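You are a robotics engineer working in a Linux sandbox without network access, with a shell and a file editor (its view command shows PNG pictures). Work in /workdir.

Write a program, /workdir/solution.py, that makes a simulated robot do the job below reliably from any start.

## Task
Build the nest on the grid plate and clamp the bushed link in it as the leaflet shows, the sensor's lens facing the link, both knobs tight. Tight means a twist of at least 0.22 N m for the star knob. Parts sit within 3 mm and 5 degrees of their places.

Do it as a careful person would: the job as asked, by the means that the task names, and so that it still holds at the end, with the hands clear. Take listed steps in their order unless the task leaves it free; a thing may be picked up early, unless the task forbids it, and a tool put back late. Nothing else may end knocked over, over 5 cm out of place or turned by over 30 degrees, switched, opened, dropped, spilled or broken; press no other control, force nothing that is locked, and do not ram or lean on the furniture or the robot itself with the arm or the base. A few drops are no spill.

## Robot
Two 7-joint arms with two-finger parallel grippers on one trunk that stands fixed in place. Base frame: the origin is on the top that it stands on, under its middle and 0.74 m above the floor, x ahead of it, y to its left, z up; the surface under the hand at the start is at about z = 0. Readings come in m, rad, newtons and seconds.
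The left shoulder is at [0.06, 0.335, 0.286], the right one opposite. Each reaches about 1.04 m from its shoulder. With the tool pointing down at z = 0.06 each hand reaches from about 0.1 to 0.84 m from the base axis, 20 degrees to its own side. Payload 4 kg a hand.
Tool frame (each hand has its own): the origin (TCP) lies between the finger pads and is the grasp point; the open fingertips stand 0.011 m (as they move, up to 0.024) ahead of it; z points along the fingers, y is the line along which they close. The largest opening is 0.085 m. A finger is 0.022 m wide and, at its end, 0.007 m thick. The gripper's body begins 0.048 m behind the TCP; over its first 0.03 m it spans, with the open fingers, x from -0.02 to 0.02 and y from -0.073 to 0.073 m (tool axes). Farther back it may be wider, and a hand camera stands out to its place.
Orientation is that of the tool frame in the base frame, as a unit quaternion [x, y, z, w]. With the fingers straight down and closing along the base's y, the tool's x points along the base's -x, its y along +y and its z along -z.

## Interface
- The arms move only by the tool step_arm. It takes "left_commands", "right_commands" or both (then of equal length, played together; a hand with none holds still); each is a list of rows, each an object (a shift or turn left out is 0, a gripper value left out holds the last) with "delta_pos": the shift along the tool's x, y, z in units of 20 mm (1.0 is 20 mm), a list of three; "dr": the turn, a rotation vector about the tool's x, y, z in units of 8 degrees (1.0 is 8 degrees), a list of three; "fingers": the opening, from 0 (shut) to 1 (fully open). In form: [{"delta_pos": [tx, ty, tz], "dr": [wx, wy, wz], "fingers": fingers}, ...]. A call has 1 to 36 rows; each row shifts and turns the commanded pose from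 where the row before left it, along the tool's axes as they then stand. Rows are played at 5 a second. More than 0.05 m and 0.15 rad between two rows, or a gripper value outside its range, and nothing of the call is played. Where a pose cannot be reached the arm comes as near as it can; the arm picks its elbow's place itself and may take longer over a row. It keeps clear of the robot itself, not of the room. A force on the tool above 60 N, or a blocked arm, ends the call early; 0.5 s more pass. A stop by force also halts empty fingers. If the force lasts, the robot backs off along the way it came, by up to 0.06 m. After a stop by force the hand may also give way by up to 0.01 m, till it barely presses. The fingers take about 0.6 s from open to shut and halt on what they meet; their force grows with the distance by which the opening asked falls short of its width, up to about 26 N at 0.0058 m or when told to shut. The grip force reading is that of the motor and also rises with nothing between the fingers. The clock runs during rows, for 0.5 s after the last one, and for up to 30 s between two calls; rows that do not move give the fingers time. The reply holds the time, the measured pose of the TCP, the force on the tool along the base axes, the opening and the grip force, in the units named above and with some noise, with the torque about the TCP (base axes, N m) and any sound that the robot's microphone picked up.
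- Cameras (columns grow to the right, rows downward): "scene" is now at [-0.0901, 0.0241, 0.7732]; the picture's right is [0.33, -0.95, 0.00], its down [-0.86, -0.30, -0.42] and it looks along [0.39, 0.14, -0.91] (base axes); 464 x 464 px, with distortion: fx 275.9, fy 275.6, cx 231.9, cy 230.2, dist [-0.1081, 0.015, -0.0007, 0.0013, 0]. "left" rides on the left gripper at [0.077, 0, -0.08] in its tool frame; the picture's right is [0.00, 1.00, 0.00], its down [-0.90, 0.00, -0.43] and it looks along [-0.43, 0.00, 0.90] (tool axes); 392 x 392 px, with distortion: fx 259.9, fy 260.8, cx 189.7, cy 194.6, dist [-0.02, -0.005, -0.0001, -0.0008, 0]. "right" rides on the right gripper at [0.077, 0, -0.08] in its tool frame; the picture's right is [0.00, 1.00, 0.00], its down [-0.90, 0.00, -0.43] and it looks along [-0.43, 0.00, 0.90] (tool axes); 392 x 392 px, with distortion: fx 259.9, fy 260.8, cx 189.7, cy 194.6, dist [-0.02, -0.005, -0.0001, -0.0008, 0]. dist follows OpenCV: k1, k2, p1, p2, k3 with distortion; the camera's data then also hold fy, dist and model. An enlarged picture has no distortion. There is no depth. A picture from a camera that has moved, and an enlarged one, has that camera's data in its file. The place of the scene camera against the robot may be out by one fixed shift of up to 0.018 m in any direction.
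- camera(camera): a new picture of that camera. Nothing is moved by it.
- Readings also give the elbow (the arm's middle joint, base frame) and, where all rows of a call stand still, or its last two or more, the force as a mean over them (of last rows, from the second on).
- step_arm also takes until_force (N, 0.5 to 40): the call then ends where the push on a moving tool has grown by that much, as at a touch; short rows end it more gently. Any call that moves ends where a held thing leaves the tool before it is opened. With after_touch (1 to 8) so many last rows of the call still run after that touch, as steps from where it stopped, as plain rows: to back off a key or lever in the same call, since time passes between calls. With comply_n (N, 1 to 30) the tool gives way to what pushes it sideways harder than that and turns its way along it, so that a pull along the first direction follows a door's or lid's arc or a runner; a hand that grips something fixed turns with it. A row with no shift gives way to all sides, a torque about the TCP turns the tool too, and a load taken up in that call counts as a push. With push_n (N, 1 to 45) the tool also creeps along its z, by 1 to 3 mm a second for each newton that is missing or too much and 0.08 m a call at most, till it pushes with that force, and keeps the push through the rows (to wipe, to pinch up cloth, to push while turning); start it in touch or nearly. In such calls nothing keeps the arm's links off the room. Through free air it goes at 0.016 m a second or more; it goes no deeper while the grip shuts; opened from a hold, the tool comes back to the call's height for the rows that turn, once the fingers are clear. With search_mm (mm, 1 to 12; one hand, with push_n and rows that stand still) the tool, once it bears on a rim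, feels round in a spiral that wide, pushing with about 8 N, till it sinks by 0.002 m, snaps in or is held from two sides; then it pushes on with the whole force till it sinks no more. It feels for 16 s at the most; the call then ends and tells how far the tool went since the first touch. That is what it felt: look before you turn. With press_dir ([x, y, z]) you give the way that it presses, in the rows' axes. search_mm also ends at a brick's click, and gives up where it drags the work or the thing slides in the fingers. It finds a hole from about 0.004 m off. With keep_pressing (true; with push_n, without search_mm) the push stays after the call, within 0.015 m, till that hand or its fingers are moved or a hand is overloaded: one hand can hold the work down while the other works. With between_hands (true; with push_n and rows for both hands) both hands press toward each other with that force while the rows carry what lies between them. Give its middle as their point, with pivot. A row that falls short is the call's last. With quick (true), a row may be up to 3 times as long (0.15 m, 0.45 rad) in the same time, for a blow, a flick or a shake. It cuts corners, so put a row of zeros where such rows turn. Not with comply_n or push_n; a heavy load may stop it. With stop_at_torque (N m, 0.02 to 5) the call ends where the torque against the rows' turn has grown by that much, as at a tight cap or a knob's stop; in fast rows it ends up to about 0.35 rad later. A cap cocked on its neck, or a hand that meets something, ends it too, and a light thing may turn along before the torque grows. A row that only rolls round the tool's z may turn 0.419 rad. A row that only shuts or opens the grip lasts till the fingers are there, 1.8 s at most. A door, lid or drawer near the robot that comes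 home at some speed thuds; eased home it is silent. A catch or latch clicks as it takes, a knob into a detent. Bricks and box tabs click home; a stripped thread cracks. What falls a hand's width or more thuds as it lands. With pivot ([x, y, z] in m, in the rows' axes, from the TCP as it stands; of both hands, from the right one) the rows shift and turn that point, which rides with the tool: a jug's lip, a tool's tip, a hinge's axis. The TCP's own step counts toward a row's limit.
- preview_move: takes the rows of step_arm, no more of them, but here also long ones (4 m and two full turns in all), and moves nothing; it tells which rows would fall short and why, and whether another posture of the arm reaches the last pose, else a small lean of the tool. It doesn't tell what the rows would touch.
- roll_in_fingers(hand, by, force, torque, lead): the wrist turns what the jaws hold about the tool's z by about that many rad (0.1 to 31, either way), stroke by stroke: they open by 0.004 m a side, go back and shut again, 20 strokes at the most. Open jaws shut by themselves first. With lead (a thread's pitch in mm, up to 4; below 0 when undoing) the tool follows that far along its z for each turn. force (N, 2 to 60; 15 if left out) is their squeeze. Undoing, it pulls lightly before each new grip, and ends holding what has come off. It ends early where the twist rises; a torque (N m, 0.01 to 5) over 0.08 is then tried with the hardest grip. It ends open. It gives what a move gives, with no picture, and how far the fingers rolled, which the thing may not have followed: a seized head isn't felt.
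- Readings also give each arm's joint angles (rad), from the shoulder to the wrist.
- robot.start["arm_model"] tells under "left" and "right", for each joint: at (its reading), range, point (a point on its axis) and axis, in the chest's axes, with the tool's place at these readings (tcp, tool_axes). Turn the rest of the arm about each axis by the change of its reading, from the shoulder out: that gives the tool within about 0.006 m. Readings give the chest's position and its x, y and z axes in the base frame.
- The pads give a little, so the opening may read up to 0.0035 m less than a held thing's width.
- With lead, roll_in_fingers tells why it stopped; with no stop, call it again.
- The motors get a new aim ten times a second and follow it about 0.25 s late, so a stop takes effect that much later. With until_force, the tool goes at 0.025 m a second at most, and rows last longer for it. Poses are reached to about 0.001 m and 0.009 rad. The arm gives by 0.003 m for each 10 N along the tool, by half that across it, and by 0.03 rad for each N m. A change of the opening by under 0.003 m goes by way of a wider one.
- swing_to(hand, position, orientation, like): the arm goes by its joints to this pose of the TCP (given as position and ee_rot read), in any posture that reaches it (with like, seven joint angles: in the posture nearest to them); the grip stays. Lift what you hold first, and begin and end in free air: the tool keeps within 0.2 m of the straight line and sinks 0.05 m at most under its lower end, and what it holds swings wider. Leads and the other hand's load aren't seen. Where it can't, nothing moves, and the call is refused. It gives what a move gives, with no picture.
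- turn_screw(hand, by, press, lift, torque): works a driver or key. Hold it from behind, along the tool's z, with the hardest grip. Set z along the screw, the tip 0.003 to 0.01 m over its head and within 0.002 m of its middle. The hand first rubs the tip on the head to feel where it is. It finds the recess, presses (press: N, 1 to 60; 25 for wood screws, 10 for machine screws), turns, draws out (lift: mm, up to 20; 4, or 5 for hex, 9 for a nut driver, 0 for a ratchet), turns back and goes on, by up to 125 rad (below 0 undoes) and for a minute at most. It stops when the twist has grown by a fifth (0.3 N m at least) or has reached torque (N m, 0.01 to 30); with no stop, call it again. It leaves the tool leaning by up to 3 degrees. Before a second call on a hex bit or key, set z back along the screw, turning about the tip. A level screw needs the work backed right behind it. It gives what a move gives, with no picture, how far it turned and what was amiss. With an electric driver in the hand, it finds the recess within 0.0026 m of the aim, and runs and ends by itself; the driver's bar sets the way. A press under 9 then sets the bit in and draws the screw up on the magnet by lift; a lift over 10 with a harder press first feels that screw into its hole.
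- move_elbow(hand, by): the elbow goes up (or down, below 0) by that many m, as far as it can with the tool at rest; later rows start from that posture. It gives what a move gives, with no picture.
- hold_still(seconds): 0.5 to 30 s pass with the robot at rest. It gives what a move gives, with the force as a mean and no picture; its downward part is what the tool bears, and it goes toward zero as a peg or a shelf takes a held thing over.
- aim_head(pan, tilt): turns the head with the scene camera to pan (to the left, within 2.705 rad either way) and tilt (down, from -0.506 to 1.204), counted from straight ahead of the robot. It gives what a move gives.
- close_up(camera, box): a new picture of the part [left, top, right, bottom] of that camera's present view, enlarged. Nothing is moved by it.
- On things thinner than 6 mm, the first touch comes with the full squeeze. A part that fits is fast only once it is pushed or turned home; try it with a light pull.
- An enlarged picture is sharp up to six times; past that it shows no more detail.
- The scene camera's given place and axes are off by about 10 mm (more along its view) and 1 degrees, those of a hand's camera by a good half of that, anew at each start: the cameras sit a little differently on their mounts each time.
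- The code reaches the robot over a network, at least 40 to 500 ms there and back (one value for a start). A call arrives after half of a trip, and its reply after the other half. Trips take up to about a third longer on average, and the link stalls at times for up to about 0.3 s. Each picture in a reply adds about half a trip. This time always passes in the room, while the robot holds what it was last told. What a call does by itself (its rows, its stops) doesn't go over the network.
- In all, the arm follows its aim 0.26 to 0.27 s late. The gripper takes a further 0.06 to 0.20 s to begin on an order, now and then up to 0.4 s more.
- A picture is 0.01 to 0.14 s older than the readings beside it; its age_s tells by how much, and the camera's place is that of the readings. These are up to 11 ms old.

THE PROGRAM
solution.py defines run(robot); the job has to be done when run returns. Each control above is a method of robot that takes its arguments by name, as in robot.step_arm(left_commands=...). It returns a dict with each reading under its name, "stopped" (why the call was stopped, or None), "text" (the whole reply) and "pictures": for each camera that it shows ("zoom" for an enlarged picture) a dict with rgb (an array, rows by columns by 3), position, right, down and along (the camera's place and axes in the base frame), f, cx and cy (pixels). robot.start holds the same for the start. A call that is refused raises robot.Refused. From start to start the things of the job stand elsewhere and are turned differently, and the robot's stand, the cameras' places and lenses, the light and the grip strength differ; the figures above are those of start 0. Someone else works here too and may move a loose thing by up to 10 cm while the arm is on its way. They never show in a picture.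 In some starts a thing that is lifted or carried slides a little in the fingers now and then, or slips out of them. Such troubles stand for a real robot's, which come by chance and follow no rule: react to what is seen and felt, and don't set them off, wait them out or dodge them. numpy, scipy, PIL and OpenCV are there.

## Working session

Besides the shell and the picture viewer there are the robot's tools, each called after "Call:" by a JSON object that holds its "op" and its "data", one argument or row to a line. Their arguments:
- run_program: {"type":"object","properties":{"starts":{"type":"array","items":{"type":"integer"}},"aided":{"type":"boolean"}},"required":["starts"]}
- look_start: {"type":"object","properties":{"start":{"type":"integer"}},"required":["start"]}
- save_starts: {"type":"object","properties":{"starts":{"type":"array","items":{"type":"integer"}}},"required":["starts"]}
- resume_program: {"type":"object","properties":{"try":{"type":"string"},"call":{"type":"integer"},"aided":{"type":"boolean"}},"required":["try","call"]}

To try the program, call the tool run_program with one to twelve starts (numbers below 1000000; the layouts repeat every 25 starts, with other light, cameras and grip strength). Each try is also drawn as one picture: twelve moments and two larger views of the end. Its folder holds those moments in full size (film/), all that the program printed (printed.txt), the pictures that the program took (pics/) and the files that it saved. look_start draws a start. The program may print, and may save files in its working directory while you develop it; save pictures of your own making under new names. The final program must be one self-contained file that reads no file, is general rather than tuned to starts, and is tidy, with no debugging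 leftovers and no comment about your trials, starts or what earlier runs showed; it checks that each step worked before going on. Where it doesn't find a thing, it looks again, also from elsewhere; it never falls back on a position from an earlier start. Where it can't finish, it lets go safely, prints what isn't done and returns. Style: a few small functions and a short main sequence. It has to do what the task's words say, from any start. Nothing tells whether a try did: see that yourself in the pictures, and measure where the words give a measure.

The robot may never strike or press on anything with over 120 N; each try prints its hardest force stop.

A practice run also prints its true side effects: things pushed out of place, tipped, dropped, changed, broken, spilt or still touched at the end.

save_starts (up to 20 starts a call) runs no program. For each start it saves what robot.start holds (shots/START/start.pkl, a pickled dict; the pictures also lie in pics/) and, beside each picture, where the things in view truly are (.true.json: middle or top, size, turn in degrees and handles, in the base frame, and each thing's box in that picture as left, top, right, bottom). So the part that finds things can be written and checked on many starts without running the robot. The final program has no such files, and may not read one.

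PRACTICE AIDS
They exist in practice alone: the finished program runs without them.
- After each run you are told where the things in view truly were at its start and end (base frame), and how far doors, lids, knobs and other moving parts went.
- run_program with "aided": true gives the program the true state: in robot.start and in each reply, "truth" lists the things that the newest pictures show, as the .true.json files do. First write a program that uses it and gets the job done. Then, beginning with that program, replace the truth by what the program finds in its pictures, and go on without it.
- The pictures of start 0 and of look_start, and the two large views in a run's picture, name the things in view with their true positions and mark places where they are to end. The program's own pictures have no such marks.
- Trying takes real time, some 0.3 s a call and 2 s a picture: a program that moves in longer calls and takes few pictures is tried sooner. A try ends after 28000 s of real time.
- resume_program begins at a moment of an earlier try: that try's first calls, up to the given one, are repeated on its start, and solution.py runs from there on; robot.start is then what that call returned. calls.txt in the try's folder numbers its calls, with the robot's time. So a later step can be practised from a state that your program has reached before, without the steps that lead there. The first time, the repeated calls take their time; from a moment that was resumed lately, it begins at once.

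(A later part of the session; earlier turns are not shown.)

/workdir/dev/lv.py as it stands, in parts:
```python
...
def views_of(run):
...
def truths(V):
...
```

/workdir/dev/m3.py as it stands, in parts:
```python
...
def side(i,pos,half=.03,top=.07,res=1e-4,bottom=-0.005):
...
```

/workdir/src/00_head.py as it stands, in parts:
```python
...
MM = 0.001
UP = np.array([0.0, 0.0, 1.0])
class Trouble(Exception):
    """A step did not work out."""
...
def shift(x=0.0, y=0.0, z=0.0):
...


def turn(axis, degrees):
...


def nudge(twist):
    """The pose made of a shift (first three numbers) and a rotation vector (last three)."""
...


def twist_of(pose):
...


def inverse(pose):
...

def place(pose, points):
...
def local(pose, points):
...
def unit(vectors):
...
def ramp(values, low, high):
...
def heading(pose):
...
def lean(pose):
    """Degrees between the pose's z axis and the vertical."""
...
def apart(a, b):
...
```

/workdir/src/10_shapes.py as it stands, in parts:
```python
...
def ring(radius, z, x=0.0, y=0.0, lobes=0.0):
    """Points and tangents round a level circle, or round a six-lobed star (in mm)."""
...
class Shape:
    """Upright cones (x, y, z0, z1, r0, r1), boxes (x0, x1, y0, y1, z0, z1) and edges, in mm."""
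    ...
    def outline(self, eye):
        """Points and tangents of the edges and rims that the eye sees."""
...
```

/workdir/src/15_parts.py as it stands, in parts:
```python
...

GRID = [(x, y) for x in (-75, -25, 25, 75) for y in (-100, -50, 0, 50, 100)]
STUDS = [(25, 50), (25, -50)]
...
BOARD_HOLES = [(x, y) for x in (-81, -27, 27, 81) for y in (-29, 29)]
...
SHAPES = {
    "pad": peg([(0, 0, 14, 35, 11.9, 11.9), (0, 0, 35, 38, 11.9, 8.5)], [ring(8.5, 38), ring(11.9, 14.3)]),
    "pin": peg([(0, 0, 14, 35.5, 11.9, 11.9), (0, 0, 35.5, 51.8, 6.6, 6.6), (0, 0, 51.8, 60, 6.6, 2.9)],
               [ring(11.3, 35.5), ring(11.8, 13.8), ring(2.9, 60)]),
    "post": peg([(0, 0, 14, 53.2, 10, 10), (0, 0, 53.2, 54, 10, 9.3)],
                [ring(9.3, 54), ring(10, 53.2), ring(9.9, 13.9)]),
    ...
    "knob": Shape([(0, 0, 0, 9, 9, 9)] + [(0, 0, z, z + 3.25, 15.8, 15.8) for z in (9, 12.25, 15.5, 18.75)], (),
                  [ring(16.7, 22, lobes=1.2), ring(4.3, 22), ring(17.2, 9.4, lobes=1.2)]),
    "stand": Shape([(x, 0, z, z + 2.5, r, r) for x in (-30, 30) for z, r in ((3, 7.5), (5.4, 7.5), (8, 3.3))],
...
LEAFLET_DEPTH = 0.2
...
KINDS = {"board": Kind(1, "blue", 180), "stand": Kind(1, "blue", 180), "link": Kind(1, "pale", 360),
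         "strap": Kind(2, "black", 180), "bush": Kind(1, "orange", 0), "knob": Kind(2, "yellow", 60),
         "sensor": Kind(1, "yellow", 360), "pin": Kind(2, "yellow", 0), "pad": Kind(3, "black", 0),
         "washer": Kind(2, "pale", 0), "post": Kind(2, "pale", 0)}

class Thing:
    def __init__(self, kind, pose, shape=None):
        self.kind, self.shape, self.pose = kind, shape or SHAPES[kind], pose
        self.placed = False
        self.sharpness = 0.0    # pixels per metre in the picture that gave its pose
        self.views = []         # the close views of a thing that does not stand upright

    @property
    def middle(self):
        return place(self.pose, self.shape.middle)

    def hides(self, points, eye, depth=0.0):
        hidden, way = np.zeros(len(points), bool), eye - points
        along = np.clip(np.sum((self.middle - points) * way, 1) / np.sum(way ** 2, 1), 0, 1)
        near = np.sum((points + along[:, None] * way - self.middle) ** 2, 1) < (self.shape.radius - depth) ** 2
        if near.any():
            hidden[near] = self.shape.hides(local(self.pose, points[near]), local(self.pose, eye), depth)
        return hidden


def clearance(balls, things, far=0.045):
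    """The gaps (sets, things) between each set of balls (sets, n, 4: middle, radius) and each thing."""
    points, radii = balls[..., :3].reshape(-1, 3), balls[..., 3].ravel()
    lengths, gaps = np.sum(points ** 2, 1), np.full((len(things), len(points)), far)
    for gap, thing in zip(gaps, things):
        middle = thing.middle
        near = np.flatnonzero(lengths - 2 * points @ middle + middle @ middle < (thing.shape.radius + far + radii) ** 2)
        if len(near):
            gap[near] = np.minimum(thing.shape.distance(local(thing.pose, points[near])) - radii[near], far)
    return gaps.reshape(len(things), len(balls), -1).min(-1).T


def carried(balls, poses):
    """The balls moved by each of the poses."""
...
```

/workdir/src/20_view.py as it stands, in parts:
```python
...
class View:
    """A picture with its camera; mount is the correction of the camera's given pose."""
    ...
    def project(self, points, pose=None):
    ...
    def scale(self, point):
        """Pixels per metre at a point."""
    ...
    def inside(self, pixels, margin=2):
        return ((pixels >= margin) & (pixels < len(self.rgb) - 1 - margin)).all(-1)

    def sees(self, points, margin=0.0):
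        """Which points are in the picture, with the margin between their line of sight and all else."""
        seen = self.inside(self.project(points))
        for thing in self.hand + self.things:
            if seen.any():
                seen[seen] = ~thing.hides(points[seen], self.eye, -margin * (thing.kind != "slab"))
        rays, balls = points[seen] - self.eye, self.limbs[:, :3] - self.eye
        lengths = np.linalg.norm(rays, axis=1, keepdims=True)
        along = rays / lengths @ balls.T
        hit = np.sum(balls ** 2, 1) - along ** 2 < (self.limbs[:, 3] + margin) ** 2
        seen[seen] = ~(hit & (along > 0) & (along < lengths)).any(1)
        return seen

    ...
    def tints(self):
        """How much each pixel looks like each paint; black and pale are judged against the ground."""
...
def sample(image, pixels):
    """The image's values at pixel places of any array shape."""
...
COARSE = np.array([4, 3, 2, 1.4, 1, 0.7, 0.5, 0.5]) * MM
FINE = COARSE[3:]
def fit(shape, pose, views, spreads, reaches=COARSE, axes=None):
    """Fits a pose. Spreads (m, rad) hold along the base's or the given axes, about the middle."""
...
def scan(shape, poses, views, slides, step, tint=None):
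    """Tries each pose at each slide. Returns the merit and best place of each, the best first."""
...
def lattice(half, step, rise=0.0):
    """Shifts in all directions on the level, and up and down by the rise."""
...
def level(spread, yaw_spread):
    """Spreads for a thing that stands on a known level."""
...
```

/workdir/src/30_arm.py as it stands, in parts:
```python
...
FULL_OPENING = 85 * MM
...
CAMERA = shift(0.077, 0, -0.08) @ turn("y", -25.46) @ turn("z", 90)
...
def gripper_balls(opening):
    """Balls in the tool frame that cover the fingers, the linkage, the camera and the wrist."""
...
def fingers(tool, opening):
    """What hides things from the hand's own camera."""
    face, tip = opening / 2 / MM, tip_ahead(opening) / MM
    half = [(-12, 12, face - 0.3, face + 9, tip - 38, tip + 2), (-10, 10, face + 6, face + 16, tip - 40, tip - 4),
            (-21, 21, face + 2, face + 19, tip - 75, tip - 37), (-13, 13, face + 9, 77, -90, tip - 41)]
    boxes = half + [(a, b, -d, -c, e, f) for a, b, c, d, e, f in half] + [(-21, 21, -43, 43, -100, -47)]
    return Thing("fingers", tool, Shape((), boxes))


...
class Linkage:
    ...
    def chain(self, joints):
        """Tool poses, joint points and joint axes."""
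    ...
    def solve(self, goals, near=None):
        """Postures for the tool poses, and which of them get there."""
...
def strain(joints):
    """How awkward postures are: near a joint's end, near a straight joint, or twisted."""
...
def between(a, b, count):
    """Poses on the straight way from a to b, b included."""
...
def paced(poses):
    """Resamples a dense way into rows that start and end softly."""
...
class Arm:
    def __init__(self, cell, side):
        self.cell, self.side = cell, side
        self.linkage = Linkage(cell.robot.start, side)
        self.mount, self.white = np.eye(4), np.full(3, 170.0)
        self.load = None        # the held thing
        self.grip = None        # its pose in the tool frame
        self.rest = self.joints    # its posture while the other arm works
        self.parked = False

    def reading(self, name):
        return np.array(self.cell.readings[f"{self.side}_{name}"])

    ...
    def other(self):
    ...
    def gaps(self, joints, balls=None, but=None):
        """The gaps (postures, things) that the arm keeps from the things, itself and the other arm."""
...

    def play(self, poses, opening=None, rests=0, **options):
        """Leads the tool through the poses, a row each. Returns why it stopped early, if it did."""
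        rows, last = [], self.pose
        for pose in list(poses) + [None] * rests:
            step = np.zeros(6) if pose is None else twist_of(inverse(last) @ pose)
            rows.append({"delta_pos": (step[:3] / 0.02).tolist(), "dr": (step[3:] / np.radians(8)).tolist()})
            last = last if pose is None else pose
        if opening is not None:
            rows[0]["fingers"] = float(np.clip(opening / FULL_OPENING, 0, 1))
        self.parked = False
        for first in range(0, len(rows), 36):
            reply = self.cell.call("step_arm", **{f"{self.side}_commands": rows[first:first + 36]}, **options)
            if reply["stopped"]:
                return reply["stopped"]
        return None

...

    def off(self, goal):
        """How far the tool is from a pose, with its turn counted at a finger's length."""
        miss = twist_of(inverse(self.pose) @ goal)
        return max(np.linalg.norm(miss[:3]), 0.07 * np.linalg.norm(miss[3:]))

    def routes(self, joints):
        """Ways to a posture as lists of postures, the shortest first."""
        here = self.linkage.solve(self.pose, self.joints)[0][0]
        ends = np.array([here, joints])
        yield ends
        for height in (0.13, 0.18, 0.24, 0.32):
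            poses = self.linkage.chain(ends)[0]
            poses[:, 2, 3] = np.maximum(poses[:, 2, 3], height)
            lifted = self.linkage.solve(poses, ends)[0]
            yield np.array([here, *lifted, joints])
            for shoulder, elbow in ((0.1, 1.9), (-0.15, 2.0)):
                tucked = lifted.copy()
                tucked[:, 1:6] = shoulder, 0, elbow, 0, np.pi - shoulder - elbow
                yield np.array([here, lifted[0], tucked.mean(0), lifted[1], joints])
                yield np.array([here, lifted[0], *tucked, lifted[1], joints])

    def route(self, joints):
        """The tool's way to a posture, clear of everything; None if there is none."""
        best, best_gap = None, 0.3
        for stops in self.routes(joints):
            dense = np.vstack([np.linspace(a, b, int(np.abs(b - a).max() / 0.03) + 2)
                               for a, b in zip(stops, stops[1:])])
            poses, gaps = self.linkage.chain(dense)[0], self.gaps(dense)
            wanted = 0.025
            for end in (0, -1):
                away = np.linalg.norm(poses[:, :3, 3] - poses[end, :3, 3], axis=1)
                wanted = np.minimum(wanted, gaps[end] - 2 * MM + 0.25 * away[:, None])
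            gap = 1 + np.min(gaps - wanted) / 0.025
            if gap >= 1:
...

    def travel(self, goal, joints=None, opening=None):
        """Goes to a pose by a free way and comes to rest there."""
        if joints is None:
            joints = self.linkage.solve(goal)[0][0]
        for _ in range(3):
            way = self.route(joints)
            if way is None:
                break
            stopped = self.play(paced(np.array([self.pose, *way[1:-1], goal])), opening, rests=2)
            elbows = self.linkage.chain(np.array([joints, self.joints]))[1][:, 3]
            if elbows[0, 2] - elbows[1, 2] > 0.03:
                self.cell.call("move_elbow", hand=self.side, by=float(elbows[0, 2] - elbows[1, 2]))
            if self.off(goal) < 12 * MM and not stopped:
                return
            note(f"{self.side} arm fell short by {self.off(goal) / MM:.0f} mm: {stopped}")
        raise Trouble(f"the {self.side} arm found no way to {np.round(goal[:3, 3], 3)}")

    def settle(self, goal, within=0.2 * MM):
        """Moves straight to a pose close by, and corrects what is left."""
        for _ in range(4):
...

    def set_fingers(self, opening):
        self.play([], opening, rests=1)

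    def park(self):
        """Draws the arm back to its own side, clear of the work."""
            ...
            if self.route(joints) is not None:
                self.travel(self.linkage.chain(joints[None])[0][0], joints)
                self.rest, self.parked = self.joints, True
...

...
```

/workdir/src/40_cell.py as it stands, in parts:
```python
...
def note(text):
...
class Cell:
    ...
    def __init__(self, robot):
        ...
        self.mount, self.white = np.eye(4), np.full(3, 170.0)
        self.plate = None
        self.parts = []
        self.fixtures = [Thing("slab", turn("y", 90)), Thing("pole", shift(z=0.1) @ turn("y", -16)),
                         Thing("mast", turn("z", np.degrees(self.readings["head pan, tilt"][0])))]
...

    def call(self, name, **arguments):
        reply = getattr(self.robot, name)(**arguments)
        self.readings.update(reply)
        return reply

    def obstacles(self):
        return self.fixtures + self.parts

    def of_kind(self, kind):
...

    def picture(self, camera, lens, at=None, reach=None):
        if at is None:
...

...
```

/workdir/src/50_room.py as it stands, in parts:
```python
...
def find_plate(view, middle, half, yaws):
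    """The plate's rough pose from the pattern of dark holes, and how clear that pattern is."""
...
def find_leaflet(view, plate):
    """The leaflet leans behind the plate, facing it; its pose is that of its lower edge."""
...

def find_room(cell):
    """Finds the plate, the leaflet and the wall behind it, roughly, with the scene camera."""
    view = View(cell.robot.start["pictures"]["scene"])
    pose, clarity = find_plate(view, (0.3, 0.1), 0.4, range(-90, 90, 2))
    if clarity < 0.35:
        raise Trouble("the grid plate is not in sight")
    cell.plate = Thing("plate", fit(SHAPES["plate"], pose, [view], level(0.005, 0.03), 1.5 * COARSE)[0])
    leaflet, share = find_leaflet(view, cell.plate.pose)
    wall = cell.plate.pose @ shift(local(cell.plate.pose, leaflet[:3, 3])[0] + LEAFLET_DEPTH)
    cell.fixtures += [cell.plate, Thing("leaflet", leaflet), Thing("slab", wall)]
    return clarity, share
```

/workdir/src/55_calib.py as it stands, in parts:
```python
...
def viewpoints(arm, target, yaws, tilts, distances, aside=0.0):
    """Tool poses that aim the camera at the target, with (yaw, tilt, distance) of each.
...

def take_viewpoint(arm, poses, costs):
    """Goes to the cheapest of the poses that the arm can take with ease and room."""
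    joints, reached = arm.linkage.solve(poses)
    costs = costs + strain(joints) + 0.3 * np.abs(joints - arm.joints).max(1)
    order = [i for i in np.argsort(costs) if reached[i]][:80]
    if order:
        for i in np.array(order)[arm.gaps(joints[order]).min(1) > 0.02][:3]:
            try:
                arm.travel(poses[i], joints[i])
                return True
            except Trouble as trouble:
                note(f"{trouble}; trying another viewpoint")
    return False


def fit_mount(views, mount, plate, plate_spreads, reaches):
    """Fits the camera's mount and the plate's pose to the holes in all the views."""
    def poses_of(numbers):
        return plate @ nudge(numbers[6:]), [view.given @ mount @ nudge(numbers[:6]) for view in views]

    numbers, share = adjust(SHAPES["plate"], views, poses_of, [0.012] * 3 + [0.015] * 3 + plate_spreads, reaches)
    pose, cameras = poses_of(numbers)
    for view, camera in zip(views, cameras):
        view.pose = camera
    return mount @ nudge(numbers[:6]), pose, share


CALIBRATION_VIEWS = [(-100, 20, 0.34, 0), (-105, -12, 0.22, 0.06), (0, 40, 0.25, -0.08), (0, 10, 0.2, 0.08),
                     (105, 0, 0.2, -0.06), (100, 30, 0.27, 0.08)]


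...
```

View /workdir/v/a.png

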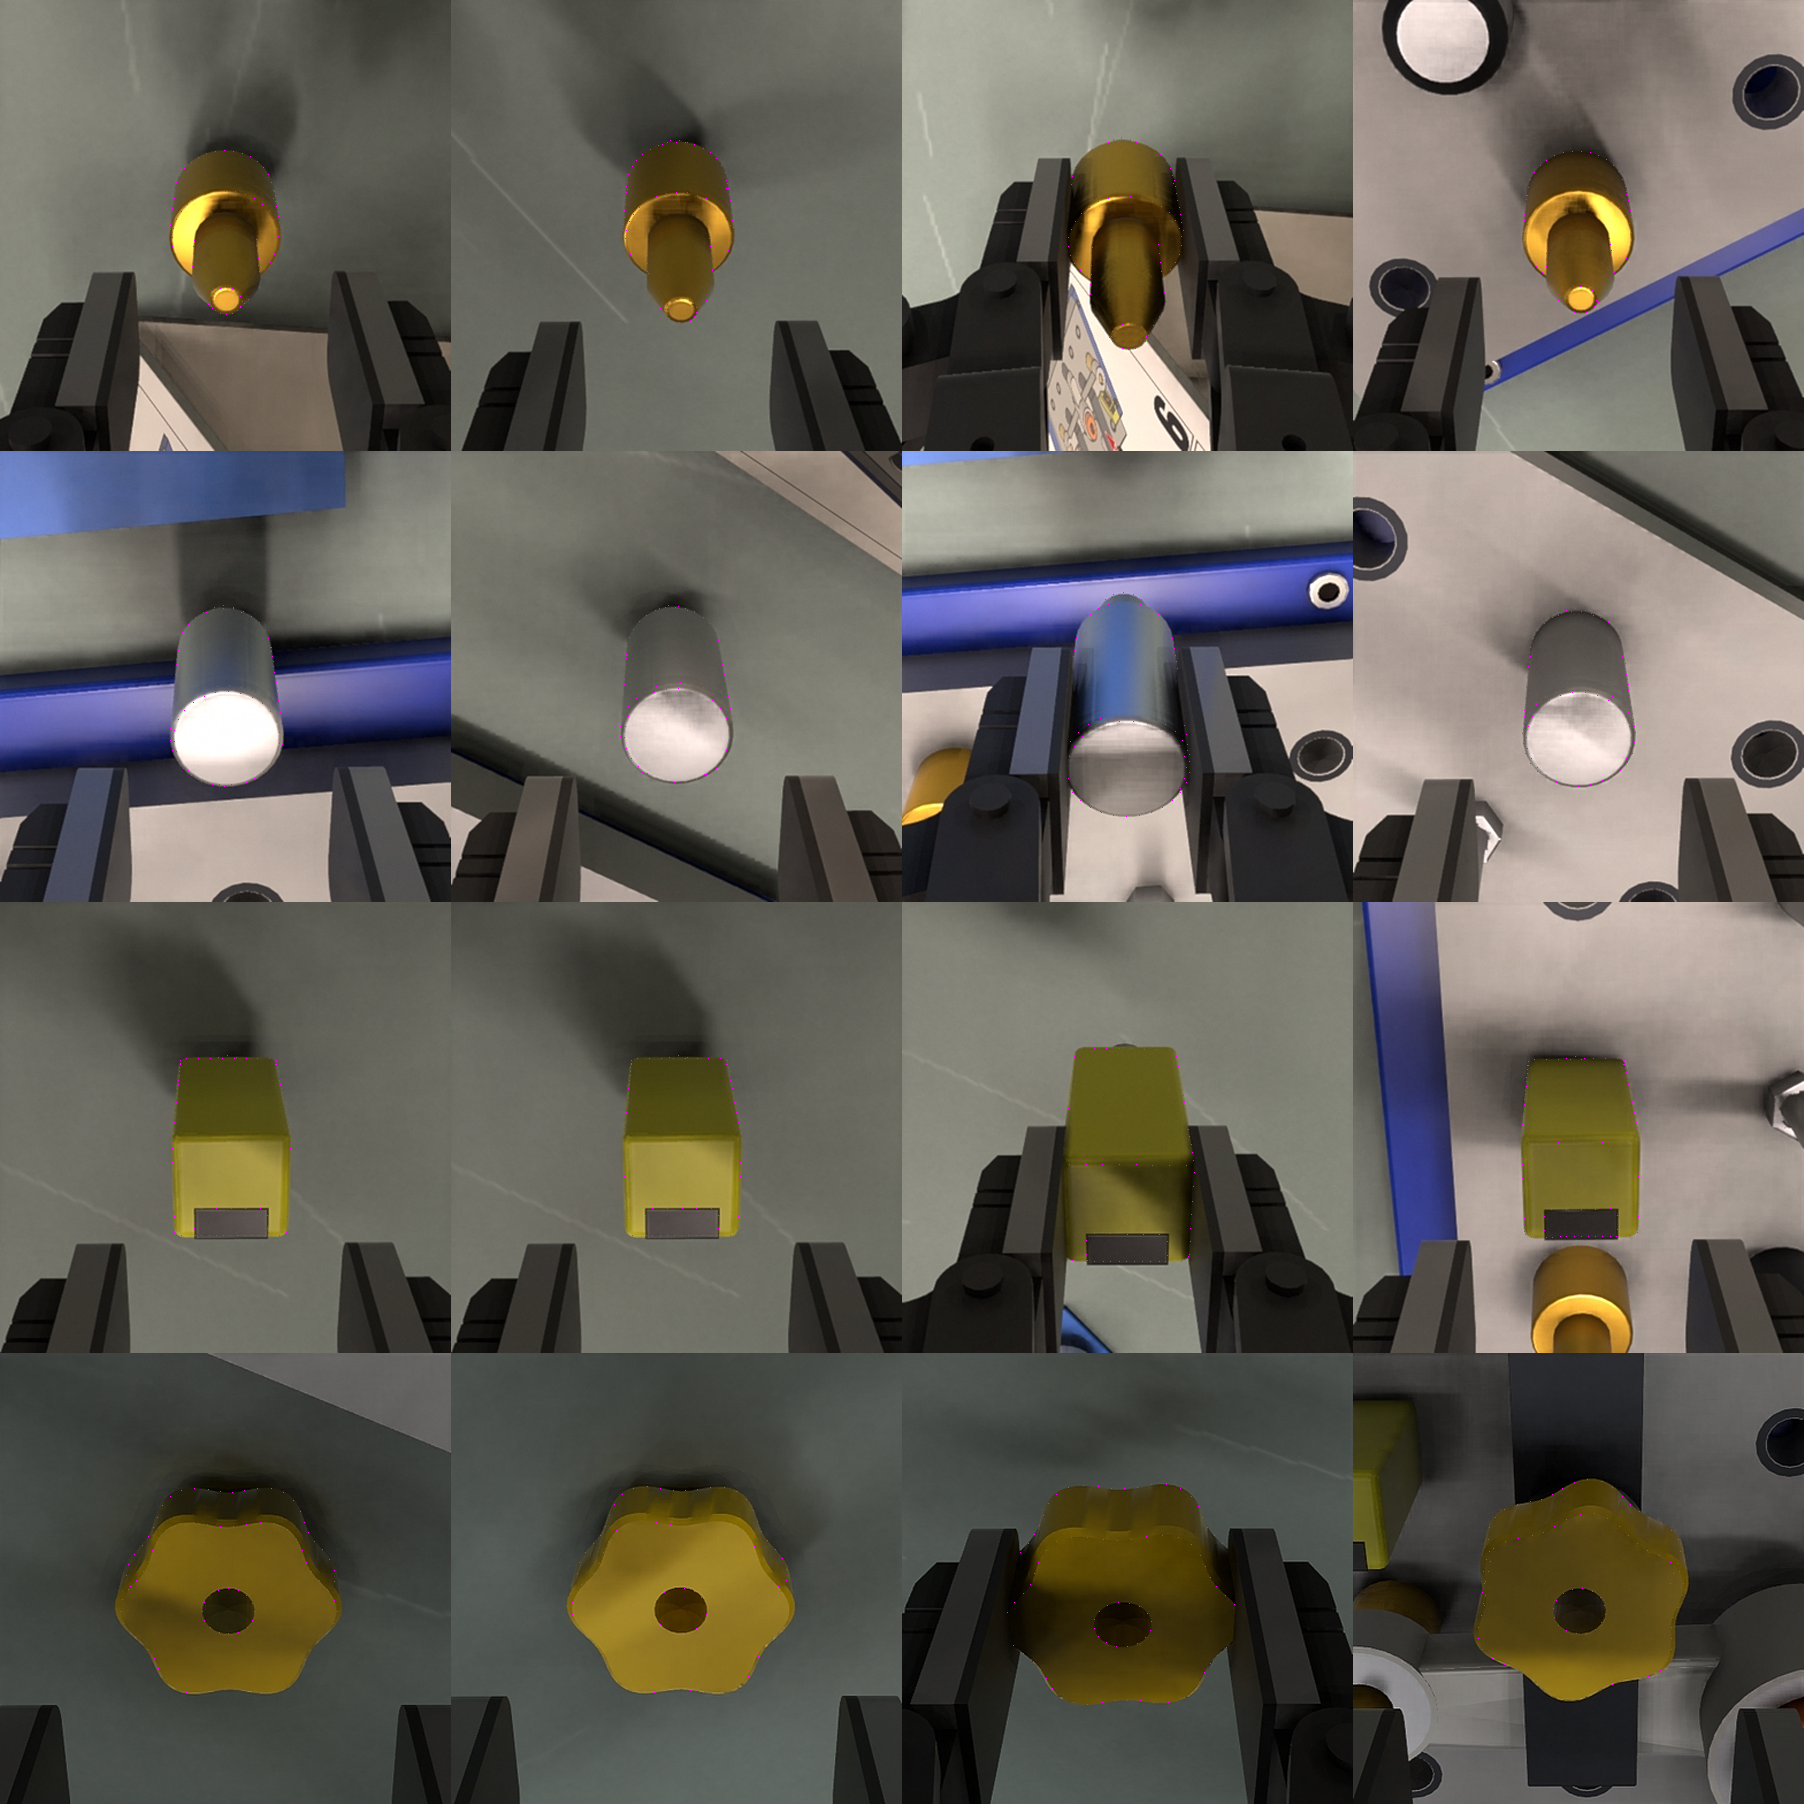

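```bash
cd /workdir && python3 - <<'E'
def sub(p,old,new,cnt=1):
    s=open(p).read(); assert old in s,(p,old); open(p,'w').write(s.replace(old,new,cnt))
def cut(p,a,b,new):
    s=open(p).read(); i=s.index(a); j=s.index(b,i) if b else len(s); open(p,'w').write(s[:i]+new+s[j:])
p='src/15_parts.py'
sub(p,'ring(17.2, 9.4, lobes=1.2)]),','ring(17.2, 9.4, lobes=1.2), ring(9, 0), ring(4, 0)]),')
cut(p,'class Thing:','    @property\n    def middle','''class Thing:
    def __init__(self, kind, pose, upright=True, shape=None):
        self.kind, self.pose, self.shape = kind, pose, shape or SHAPES[kind]
        self.upright = upright      # it stands the right way up on a known level
        self.placed = False         # it sits in its seat
        self.sharpness = 0.0        # pixels per metre in the picture that gave its pose

''')
sub(p,'def clearance(','''def squared(kind, pose):
    """The plainest form of a pose: face up if both faces are alike, y level if the part is round."""
    if kind in ("washer", "strap") and pose[2, 2] < 0:
        pose = pose @ shift(z=SHAPES[kind].size[2]) @ turn("y", 180)
    if SHAPES[kind].size[0] == SHAPES[kind].size[1] and not KINDS[kind].period and lean(pose) > 5:
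        pose = pose @ turn("z", np.degrees(np.arctan2(pose[2, 1], pose[2, 0])))
    return pose


def clearance(''')
sub(p,'SHAPES[kind].size[0] == SHAPES[kind].size[1] and ','')
sub(p,'''GRID = [''','''# Points and normals on the sensor's dark window, and on the dark patch on top at that side.
SENSOR_MARKS = np.array([(x * MM, -10.2 * MM, z * MM, 0, -1, 0) for x in (-4, 0, 4) for z in (36, 43, 50)]
                        + [(x * MM, y * MM, 60.2 * MM, 0, 0, 1) for x in (-3, 0, 3) for y in (-7.6, -6.6, -5.6)])

GRID = [''')
p='src/20_view.py'
sub(p,'''        return ((pixels >= margin) & (pixels < len(self.rgb) - 1 - margin)).all(-1)''','''        return (pixels.min(-1) >= margin) & (pixels.max(-1) < len(self.rgb) - 1 - margin)''')
sub(p,'''        seen = self.inside(self.project(points))
''','''        depths = np.maximum(local(self.pose, points)[:, 2], 0.02)
        seen = self.inside(self.project(points), 2 + margin * self.focal[0] / depths)
''')
p='src/30_arm.py'
sub(p,'Thing("fingers", tool, Shape((), boxes))','Thing("fingers", tool, shape=Shape((), boxes))')
cut(p,'        self.load = None ','    def reading','''        self.load = None            # the held thing,
        self.grip = None            # its pose in the tool frame
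        self.hold = None            # and the way it was taken
        self.aim = self.pose        # the commanded pose, from which rows count
        self.rest = self.joints     # its posture while the other arm works
        self.parked = False
        self.failures = []          # tool poses at which something did not work

''')
cut(p,'    def play(','    def off(','''    def command(self, name, **arguments):
        """Any control but plain rows; after it, rows count from where the tool is."""
        reply = self.cell.call(name, hand=self.side, **arguments)
        self.aim, self.parked = self.pose, False
        return reply

    def play(self, poses, opening=None, rests=0, **options):
        """Leads the tool through the poses, a row each. Returns why it stopped early, if it did."""
        poses = list(poses)
        poses += [poses[-1] if poses else self.aim] * rests
        self.parked, stopped = False, None
        for first in range(0, len(poses), 36):
            chunk = poses[first:first + 36]
            steps = [twist_of(inverse(a) @ b) for a, b in zip([self.aim] + chunk, chunk)]
            rows = [{"delta_pos": (step[:3] / 0.02).round(6).tolist(),
                     "dr": (step[3:] / np.radians(8)).round(6).tolist()} for step in steps]
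            if opening is not None and first == 0:
                rows[0]["fingers"] = float(np.clip(opening / FULL_OPENING, 0, 1))
            stopped = self.cell.call("step_arm", **{f"{self.side}_commands": rows}, **options)["stopped"]
            astray = stopped or "push_n" in options or self.off(chunk[-1]) > 4 * MM
            self.aim = self.pose if astray else chunk[-1] @ nudge(0.25 * twist_of(inverse(chunk[-1]) @ self.pose))
            if self.load is not None and (self.opening < self.hold.width / 3 or "left the tool" in str(stopped)):
                part, self.load = self.load, None
                part.pose = self.pose @ self.grip
                self.cell.lose(part)
                raise Trouble(f"the {part.kind} slipped out of the fingers")
            if stopped:
                break
        return stopped

    def glide(self, goal, step=0.02, **options):
        """Moves on a straight line and comes to rest."""
        way = twist_of(inverse(self.aim) @ goal)
        count = int(max(np.linalg.norm(way[:3]) / step, np.linalg.norm(way[3:]) / 0.06)) + 1
        return self.play(between(self.aim, goal, count), rests=2, **options)

''')
cut(p,'    def routes(','    def route(','''    def routes(self, joints):
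        """Ways to a posture as lists of postures, the plainest first."""
        here = self.linkage.solve(self.pose, self.joints)[0][0]
        ends = np.array([here, joints])
        yield ends
        lifts = []
        for height in (0.11, 0.14, 0.18, 0.24, 0.32):
            poses = self.linkage.chain(ends)[0]
            poses[:, 2, 3] = np.maximum(poses[:, 2, 3], height)
            lifts.append(self.linkage.solve(poses, ends)[0])
            yield np.array([here, *lifts[-1], joints])
        for lifted in lifts[1:]:
            for shoulder, elbow in ((0.1, 1.9), (-0.15, 2.0)):
                tucked = lifted.copy()
                tucked[:, 1:6] = shoulder, 0, elbow, 0, np.pi - shoulder - elbow
                yield np.array([here, lifted[0], tucked.mean(0), lifted[1], joints])
                yield np.array([here, lifted[0], *tucked, lifted[1], joints])
        chance = np.random.default_rng(0)
        for _ in range(40):
            share = chance.uniform(0, 1, 7)
            near = here * share + joints * (1 - share) + chance.normal(0, (0.3, 0.2, 0, 0.2, 0, 0.2, 0.6))
            detour = np.clip(near, self.linkage.low, self.linkage.high)
            yield np.array([here, *[end for end in lifts[chance.integers(3)][:1]], detour, joints])

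''')
cut(p,'    def travel(','    def set_fingers','''    def travel(self, goal, joints=None, opening=None):
        """Goes to a pose by a free way and comes to rest there."""
        if joints is None:
            joints = self.linkage.solve(goal)[0][0]
        for _ in range(3):
            way = self.route(joints)
            if way is None:
                break
            stopped = self.play(paced(np.array([self.aim, *way[1:-1], goal])), opening, rests=2)
            elbows = self.linkage.chain(np.array([joints, self.joints]))[1][:, 3]
            if elbows[0, 2] - elbows[1, 2] > 0.03:
                self.command("move_elbow", by=float(elbows[0, 2] - elbows[1, 2]))
            if self.off(goal) < 8 * MM and not stopped:
                return
            note(f"The {self.side} arm fell short by {self.off(goal) / MM:.0f} mm: {stopped}")
        self.failures.append(goal)
        raise Trouble(f"the {self.side} arm found no way to {np.round(goal[:3, 3], 3)}")

''')
sub(p,'yield np.array([here, *[end for end in lifts[chance.integers(3)][:1]], detour, joints])','''lifted = lifts[chance.integers(3)]
            yield np.array([here, lifted[0], detour, lifted[1], joints])''')
sub(p,'self.travel(self.linkage.chain(joints[None])[0][0], joints)','self.travel(self.linkage.chain(joints[None])[0][0], joints)')
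p='src/40_cell.py'
sub(p,'''        self.parts = []
''','''        self.parts = []         # the loose things whose poses are known
        self.trails = []        # where things were last before they got lost
''')
sub(p,'''        reply = getattr(self.robot, name)(**arguments)
''','''        try:
            reply = getattr(self.robot, name)(**arguments)
        except self.robot.Refused as refusal:
            raise Trouble(f"{name} was refused: {refusal}") from refusal
''')
sub(p,'''    def picture(''','''    def missing(self):
        return [kind for kind in KINDS if len(self.of_kind(kind)) < KINDS[kind].count]

    def lose(self, part):
        self.parts.remove(part)
        self.trails.append(part.middle)

    def picture(''')
p='src/50_room.py'
cut(p,'def find_room(',None,'''def find_room(cell):
    """Finds the plate and its surroundings, roughly, before the cameras are calibrated."""
    for view in (View(cell.robot.start["pictures"]["scene"]), None):
        if view is None:
            for arm in cell.arms:
                arm.park()
            view = cell.look()
        pose, clarity = find_plate(view, (0.3, 0.1), 0.4, range(-90, 90, 2))
        if clarity > 0.35:
            cell.plate = Thing("plate", fit(SHAPES["plate"], pose, [view], level(0.005, 0.03), 1.5 * COARSE)[0])
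            map_room(cell, view)
            return
    raise Trouble("the grid plate is not in sight")


def map_room(cell, view):
    """Notes the plate with its studs, the leaflet and the wall behind it as obstacles."""
    plate = cell.plate.pose
    leaflet = find_leaflet(view, plate)[0]
    wall = plate @ shift(local(plate, leaflet[:3, 3])[0] + LEAFLET_DEPTH)
    cell.room = [cell.plate, Thing("leaflet", leaflet), Thing("slab", wall)]
    cell.room += [Thing("stud", plate @ shift(x * MM, y * MM)) for x, y in STUDS]
''')
p='src/40_cell.py'
sub(p,'''        self.plate = None
''','''        self.plate = None
        self.room = []          # the fixed things round the robot
''')
sub(p,'return self.fixtures + self.parts','return self.fixtures + self.room + self.parts')
p='src/55_calib.py'
cut(p,'def take_viewpoint','def fit_mount','''def take_viewpoint(arm, poses, costs):
    """Goes to the cheapest of the poses that the arm can take with ease and room."""
    joints, reached = arm.linkage.solve(poses)
    costs = costs + strain(joints) + 0.3 * np.abs(joints - arm.joints).max(1) + failure_costs(arm, poses)
    balls = gripper_balls(FULL_OPENING)
    high = (carried(balls, poses) @ (0, 0, 1, -1)).min(1) > 0.08
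    order = [i for i in np.argsort(costs) if reached[i] and high[i] and costs[i] < 25][:100]
    if order:
        for i in np.array(order)[arm.gaps(joints[order], balls).min(1) > 0.02][:3]:
            try:
                arm.other.park()
                arm.travel(poses[i], joints[i])
                if arm.opening < 0.9 * FULL_OPENING:
                    arm.set_fingers(FULL_OPENING)
                return True
            except Trouble as trouble:
                note(f"Trying another viewpoint: {trouble}")
    return False


def failure_costs(arm, poses):
    """Costs that steer the arm away from tool poses like those that did not work."""
    costs = np.zeros(len(poses))
    for failure in arm.failures:
        turned = np.sum((poses[:, :3, :3] - failure[:3, :3]) ** 2, (1, 2)) / 2
        costs += 6 * np.exp(-np.sum((poses[:, :3, 3] - failure[:3, 3]) ** 2, 1) / 0.06 ** 2 - turned / 0.5 ** 2)
    return costs


''')
E
cat > src/60_find.py <<'E'


# ---------------------------------------------------------------- recognising the loose things

WORK_AREA = np.array([[-0.38, -0.64], [0.39, 0.64]])       # in the plate's frame
SURE, LIKELY = 0.6, 0.45        # shares of an outline that a picture has to bear out

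Reading = namedtuple("Reading", "share thing")


def ground(cell, points):
    """The height of what lies under each point: the bench, the plate, the board or the stand."""
    heights = np.zeros(len(points))
    for thing in cell.obstacles():
        if thing.kind in ("plate", "board", "stand"):
            x, y, _ = local(thing.pose, points).T
            for x0, x1, y0, y1, _, top in thing.shape.boxes:
                over = (x > x0) & (x < x1) & (y > y0) & (y < y1)
                heights[over] = np.maximum(heights[over], thing.pose[2, 3] + top)
    return heights


def rested(cell, kind, pose):
    """The pose, raised or lowered till the thing rests on the ground."""
    points = place(pose, np.vstack([SHAPES[kind].edges[:, :3], [0, 0, 0]]))
    heights = np.zeros(len(points)) if KINDS[kind].tint == "blue" else ground(cell, points)
    drop = np.min(points[:, 2] - heights)
    for stand in cell.of_kind("stand") if kind == "washer" and lean(pose) < 1 else ():
        if np.hypot(*(np.abs(local(stand.pose, pose[:3, 3])[:2]) - (0.03, 0))) < 7 * MM:
            drop = pose[2, 3] - 8 * MM
    return shift(z=-drop) @ pose


def bench_points(cell, step):
    """A grid of points on the ground all over the work area."""
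    x, y = np.meshgrid(*[np.arange(low, high, step) for low, high in WORK_AREA.T], indexing="ij")
    points = place(cell.plate.pose, np.stack([x, y, 0 * x], -1))
    points[..., 2] = ground(cell, points.reshape(-1, 3)).reshape(x.shape)
    return points


def seeds(cell, view, kind):
    """Points on the ground behind which the view shows an unexplained patch of the kind's paint."""
    step, tint, size = 3 * MM, KINDS[kind].tint, np.sort(SHAPES[kind].size)
    points = bench_points(cell, step)
    pixels = view.project(points)
    paint = sample(view.tints[tint], pixels) * view.inside(pixels)
    if kind == "pad":
        paint += 0.5 * sample(view.tints["pale"], pixels) * (ndimage.maximum_filter(paint, 5) > 0.5)
    painted = paint > 0.1
    spots = points[painted] + 3 * MM * UP
    view.things = cell.obstacles()
    open_ = view.sees(spots, 2.5 * MM)
    for thing, holes, radius in [(cell.plate, GRID, 12)] + [(board, BOARD_HOLES, 9) for board in cell.of_kind("board")]:
        spans = np.linalg.norm(local(thing.pose, spots)[:, None, :2] - np.array(holes) * MM, axis=-1)
        open_ &= (spans.min(1) > radius * MM) | (tint in ("yellow", "orange"))
    paint[painted] *= open_ & ((tint != "blue") | (spots[:, 2] < 4 * MM))
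    blur = np.clip(0.3 * np.sqrt(size[1] * size[2]), 6 * MM, 0.02)
    paint = ndimage.gaussian_filter(paint, blur / step)
    peaks = (paint == ndimage.maximum_filter(paint, int(3 * blur / step))) & (paint > (0.6 if kind == "board" else 0.2))
    return points[peaks][np.argsort(-paint[peaks])[:3 if size[2] > 0.2 else 6]]


def attitudes(kind, upright):
    """The ways a thing may be turned: upright, or any way that it can come to rest."""
    period, length = KINDS[kind].period, SHAPES[kind].size.max()
    step = np.clip(np.degrees(0.02 / length), 5, 15)
    level_ones = [turn("z", yaw) for yaw in np.arange(0, period or 1, step)]
    if upright:
        return level_ones
    if kind == "link":
        leans = [turn("y", a) @ turn("x", b) for a in (-14, 0, 14) for b in (-30, 0, 30, 165)]
    elif kind == "strap":
        leans = [turn("x", a) @ turn("y", b) for a in (0, 12, 25, 40) for b in (0, 45, 90, 135)]
    else:
        leans = [turn("y", a) @ turn("z", b) for a in range(18, 91 if kind == "washer" else 181, 18)
                 for b in {"sensor": (0, 30, 60), "knob": (0, 30)}.get(kind, [0])]
    return level_ones + [turn("z", yaw) @ pose for pose in leans for yaw in np.arange(0, 360, 1.2 * step)]


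def in_sight(view, thing):
    """The share of a thing's outline that the view shows."""
    return view.sees(place(thing.pose, thing.shape.outline(local(thing.pose, view.eye))[:, :3])).mean()


def filled(views, thing):
    """Whether enough of the thing's picture has its paint."""
    core, tint = place(thing.pose, thing.shape.core), KINDS[thing.kind].tint
    values = np.concatenate([sample(view.tints[tint], view.project(core))[view.sees(core)] for view in views])
    return values.sum() / (len(values) + 1) > (0.2 if tint in ("pale", "black") else 0.4)


def lens_turn(views, pose):
    """The quarter turn of a sensor's pose that puts its dark marks where the views show no yellow."""
    def darkness(quarter):
        turned = pose @ turn("z", quarter)
        points, normals = place(turned, SENSOR_MARKS[:, :3]), SENSOR_MARKS[:, 3:] @ turned[:3, :3].T
        values = np.concatenate([sample(view.tints["yellow"], view.project(points))[
            view.sees(points) & (np.sum(unit(view.eye - points) * normals, 1) > 0.2)] for view in views])
        return (0.5 - values).sum() / (len(values) + 3) + 0.1 * (quarter == 0)

    return max((0, 90, 180, 270), key=darkness)


def refit(cell, thing, views, spread=4 * MM, reaches=COARSE):
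    """Fits a thing to the views, from its present pose. Returns a reading of it as a new thing."""
    for view in views:
        view.things = [other for other in cell.obstacles() if other is not thing]
    swing = spread / thing.shape.radius
    spin = swing * bool(KINDS[thing.kind].period)
    spreads = level(spread, spin) if thing.upright else [spread] * 3 + [swing, swing, spin]
    pose, share = fit(thing.shape, thing.pose, views, spreads, reaches, axes=thing.pose)
    if thing.kind == "sensor" and (quarter := lens_turn(views, pose)):
        pose, share = fit(thing.shape, pose @ turn("z", quarter), views, spreads, FINE, axes=pose)
    seen = Thing(thing.kind, squared(thing.kind, pose), thing.upright)
    seen.sharpness = views[0].scale(seen.middle)
    return Reading(share, seen)


def guesses(cell, views, kind, seed, upright):
    """The likeliest poses for a thing on the first view's line of sight to the seed."""
    shape, tint, sight = SHAPES[kind], KINDS[kind].tint, views[0].eye - seed
    poses = []
    for attitude in attitudes(kind, upright):
        pose = attitude @ shift(*-shape.middle * (kind != "link", kind != "link", 1))
        height = rested(cell, kind, shift(*seed) @ pose)[2, 3] - pose[2, 3] - seed[2]
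        poses.append(rested(cell, kind, shift(*seed + sight * height / sight[2]) @ pose))
    step = np.clip(0.05 * shape.size.max(), 2.5 * MM, 7 * MM)
    found = scan(shape, poses, views[:1], lattice(max(0.014, 0.33 * shape.size.max()), step), step, tint)
    if len(views) > 1 and not upright:
        slides = np.arange(-0.03, 0.07, step)[:, None] * unit(sight)
        found = scan(shape, [pose for _, pose in found[:40]], views, slides, step, tint)
    poses = [pose for merit, pose in found[:2 if upright else 8] if merit > 0.4]
    if kind == "link":
        poses += [pose @ turn("z", 180) for pose in poses[:1]]
    return [rested(cell, kind, pose) for pose in poses] if upright else poses


def recognise(cell, views, kind, seed, upright):
    """The best reading of a patch in the first view as a thing of this kind, or None."""
    for view in views:
        view.things = cell.obstacles()
    reaches = COARSE if upright and SHAPES[kind].radius < 0.05 else np.r_[7 * MM, 5.5 * MM, COARSE]
    readings = [refit(cell, Thing(kind, pose, upright), views, 5 * MM, reaches)
                for pose in guesses(cell, views, kind, seed, upright)]
    return max((reading for reading in readings if plausible(cell, views, reading.thing)),
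               key=lambda reading: reading.share, default=None)


def plausible(cell, views, thing):
    """Whether the thing shows well enough, has its paint and is not inside something else."""
    core = np.c_[place(thing.pose, thing.shape.core), np.zeros(len(thing.shape.core))]
    inside = clearance(core[:, None], cell.obstacles()).min(1) < -MM
    shown = max(in_sight(view, thing) for view in views)
    return inside.mean() < 0.1 and shown > (0.4 if thing.kind == "board" else 0.55) and filled(views, thing)
E
cat > src/65_search.py <<'E'


# ---------------------------------------------------------------- keeping track of the loose things

def close_up(camera, thing):
    return camera.look(thing.middle, thing.shape.radius + 0.012)


def confirm(cell, camera, view):
    """Checks the loose things that a view shows: updates their poses, forgets those that are gone."""
    for part in [part for part in cell.parts if not part.placed]:
        view.things = [thing for thing in cell.obstacles() if thing is not part]
        if view.scale(part.middle) < 500 or in_sight(view, part) < (0.35 if part.kind == "board" else 0.7):
            continue
        share, seen = refit(cell, part, [view], 2 * MM if part.upright else 0.5 * MM)
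        doubtful = share < SURE or apart(seen.pose, part.pose) > 3 * MM or not filled([view], seen)
        if doubtful and part.shape.radius < 0.1:
            share, seen = refit(cell, part, [close_up(camera, part)], 3 * MM if part.upright else 0.5 * MM)
        if share < LIKELY:
            note(f"The {part.kind} is no longer where it was.")
            cell.lose(part)
        elif part.upright and share > SURE and (doubtful or seen.sharpness > part.sharpness):
            part.pose, part.sharpness = seen.pose, seen.sharpness


def study(cell, camera, view):
    """Checks the known things against a view, then looks in it for missing ones that stand upright."""
    confirm(cell, camera, view)
    for kinds in (["board"], ["stand"], ["link", "strap"], ["bush", "knob", "sensor", "pin", "pad", "washer", "post"]):
        readings = [recognise(cell, [view], kind, seed, True)
                    for kind in kinds if kind in cell.missing() for seed in seeds(cell, view, kind)]
        for share, thing in sorted(filter(None, readings), key=lambda reading: -reading.share):
            view.things = cell.obstacles()
            if share > LIKELY and thing.kind in cell.missing() and plausible(cell, [view], thing):
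                if thing.shape.radius < 0.1:
                    share, thing = refit(cell, thing, [close_up(camera, thing)], 2 * MM, COARSE[1:])
                if share > SURE:
                    cell.parts.append(thing)


def vantage(cell, target, distance, unlike=None):
    """Brings a hand's camera to where it sees round the target, from another side than unlike."""
    spots = target + distance * np.array([(0, 0, 0.05), (0.1, 0, 0.05), (-0.1, 0, 0.05), (0, 0.1, 0.05), (0, -0.1, 0.05)])
    others = [thing for thing in cell.obstacles() if np.linalg.norm(thing.middle - target) > 0.01]
    effort = lambda arm: abs(np.linalg.norm(target - arm.linkage.points[0]) - 0.4) + 0.2 * arm.parked
    for arm in sorted(cell.arms, key=effort):
        poses, choices = viewpoints(arm, target, range(-180, 180, 20), (-15, 0, 15, 30), (distance, distance + 0.06))
        eyes = (poses @ CAMERA)[:, :3, 3]
        hidden = np.mean([np.any([thing.hides(eyes, spot) for thing in others], 0) for spot in spots], 0)
        costs = 10 * hidden + (choices[:, 1] / 20) ** 2 + 15 * (choices[:, 2] - distance)
        if unlike is not None:
            costs += 10 * ramp(unit(eyes - target) @ unit(unlike - target), 0.6, 1)
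        if take_viewpoint(arm, poses, costs):
            return arm
    return None


def two_views(cell, target, reach):
    """Close views of a place from two sides, as far as the arms can get there."""
    views = []
    for _ in range(2):
        arm = vantage(cell, target, 0.16 + reach, views[0].eye if views else None)
        if arm:
            views.append(arm.look(target, reach))
    return views


def inspect(cell, guess):
    """Looks closely at what may be a thing in any attitude, and notes it if it is."""
    views = two_views(cell, guess.middle, guess.shape.radius + 0.022)
    kinds = [kind for kind in cell.missing() if KINDS[kind].tint == KINDS[guess.kind].tint]
    readings = [recognise(cell, views[::order], kind, guess.middle, upright)
                for kind in kinds for upright, order in ((True, 1), (False, 1), (False, -1)) if len(views) == 2]
    best = max(filter(None, readings), key=lambda reading: reading.share + 0.04 * reading.thing.upright, default=None)
    if best and best.share > SURE - 0.05:
        cell.parts.append(best.thing)


def suspects(cell, views):
    """Unexplained patches in the views that may be missing things, the likeliest first."""
    readings = [recognise(cell, [view], kind, seed, KINDS[kind].tint == "blue")
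                for kind in cell.missing() for view in views for seed in seeds(cell, view, kind)[:4]]
    things = []
    for share, thing in sorted(filter(None, readings), key=lambda reading: -reading.share):
        if share > 0.4 and all(np.linalg.norm(thing.middle - other.middle) > 0.025 for other in things):
            things.append(thing)
    return things[:2 + 2 * len(cell.missing())]


def trail_views(cell, trails):
    """Views of the places where things got lost."""
    for trail in trails:
        arm = vantage(cell, trail * (1, 1, 0) + 0.02 * UP, 0.33)
        if arm:
            yield arm, arm.look()


def bench_views(cell, distance, overview):
    """Views that cover the bench: an overview in tiles, then the hands' views of what it leaves out."""
    points = bench_points(cell, 0.03).reshape(-1, 3) + 0.015 * UP
    unseen = np.exp(-np.sum((local(cell.plate.pose, points)[:, :2] / (0.4, 0.6)) ** 2, 1))
    for arm in cell.arms if overview else ():
        arm.park()
    tiles = [(x, y, -0.02) for y in (0.15, 0.42, -0.15, -0.42) for x in (0.17, -0.15)] if overview else []
    for index in range(len(tiles) + 24):
        if index < len(tiles):
            camera, view = cell, cell.look(place(cell.plate.pose, np.array(tiles[index])), 0.22)
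        else:
            unseen *= clearance(np.c_[points, 0 * unseen][:, None], cell.obstacles()).min(1) > 0.01
            spans = np.linalg.norm(points[:, None] - points, axis=-1)
            gains = np.exp(-(spans / (0.4 * distance)) ** 2) @ unseen
            if gains.max() < 1.5:
                return
            unseen[spans[gains.argmax()] < 0.2 * distance] = 0
            camera = vantage(cell, points[gains.argmax()], distance)
            if camera is None:
                continue
            view = camera.look()
        yield camera, view
        view.things = cell.fixtures + cell.room
        unseen[view.sees(points, 0.012) & view.sees(points + 0.03 * UP, 0.012)] = 0


def search(cell, thorough):
    """Looks for the missing things: where they got lost, all over the bench, then from closer."""
    trails, cell.trails = cell.trails, []
    sweeps = [trail_views(cell, trails), bench_views(cell, 0.34, True)] + [bench_views(cell, 0.25, False)] * thorough
    for sweep in sweeps:
        views = []
        for camera, view in sweep if cell.missing() else ():
            study(cell, camera, view)
            views.append(view)
            if not cell.missing():
                break
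        for guess in suspects(cell, views):
            if guess.kind in cell.missing():
                inspect(cell, guess)
    cell.trails = []
E
sed -i 's/cell.fixtures=\[cell.plate if k==.plate. else Thing(k,p) for k,p,_ in d\[.log.\]\[-1\]\[.things.\] if k not in KINDS\]/cell.fixtures=[cell.plate if k=="plate" else Thing(k,p) for k,p,*_ in d["log"][-1]["things"] if k not in KINDS]/' dev/lv.py
cat > dev/t3.py <<'E'
exec(open('/workdir/dev/load.py').read()); exec(open('/workdir/dev/lv.py').read())
class Same:
    def __init__(s,v): s.v=v
    def look(s,*a): return s.v
for run in sys.argv[1:]:
    d,V=views_of(run); cell=d['cell']
    V=[v for v in V if v.tag=='survey' or v.tag=='scene' and v.zoom]; T=truths(V); V.sort(key=lambda v:v.cam!='scene')
    t0=time.time()
    for v in V: study(cell,Same(v),v)
    def err(p):
        t=min([t for t in T if t.kind==p.kind],key=lambda t:np.linalg.norm(t.middle-p.middle)); return '%s %.0f'%(p.kind,np.linalg.norm(t.middle-p.middle)*1000)+('/%.0f'%((heading(p.pose)-heading(t.pose)+180)%360-180) if p.kind in('link','sensor') else '')
    print(run,'%.0fs'%(time.time()-t0),[err(p) for p in cell.parts],'missing',cell.missing())
    t0=time.time(); S=suspects(cell,V); print('  suspects %.0fs'%(time.time()-t0),[(err(p),round(lean(p.pose))) for p in S])
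E
OMP_NUM_THREADS=1 python3 dev/t3.py 007_start0 006_start7 & OMP_NUM_THREADS=1 python3 dev/t3.py 007_start2 006_start8; wait
```

```text
007_start0 35s ['knob 0', 'strap 0', 'link 1/-0', 'knob 1', 'board 0', 'stand 2', 'pad 1', 'washer 1', 'strap 0', 'post 1', 'sensor 1/0', 'washer 0', 'pin 1', 'post 1', 'pin 0', 'pad 1', 'pad 1'] missing ['bush']
  suspects 4s [('bush 9', 31)]
The washer is no longer where it was.
The washer is no longer where it was.
006_start7 38s ['pin 0', 'post 0', 'link 1/-0', 'knob 0', 'strap 0', 'stand 165', 'pad 1', 'strap 1', 'knob 1', 'board 0', 'pad 0', 'washer 11', 'post 1', 'pad 1', 'washer 9', 'bush 0'] missing ['sensor', 'pin']
  suspects 128s [('sensor 4/1', 83), ('pin 1', 91)]Traceback (most recent call last):
  File "/workdir/dev/t3.py", line 12, in <module>
    print(run,'%.0fs'%(time.time()-t0),[err(p) for p in cell.parts],'missing',cell.missing())
                                        ~~~^^^
  File "/workdir/dev/t3.py", line 11, in err
    t=min([t for t in T if t.kind==p.kind],key=lambda t:np.linalg.norm(t.middle-p.middle)); return '%s %.0f'%(p.kind,np.linalg.norm(t.middle-p.middle)*1000)+('/%.0f'%((heading(p.pose)-heading(t.pose)+180)%360-180) if p.kind in('link','sensor') else '')
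ValueError: min() iterable argument is empty
```

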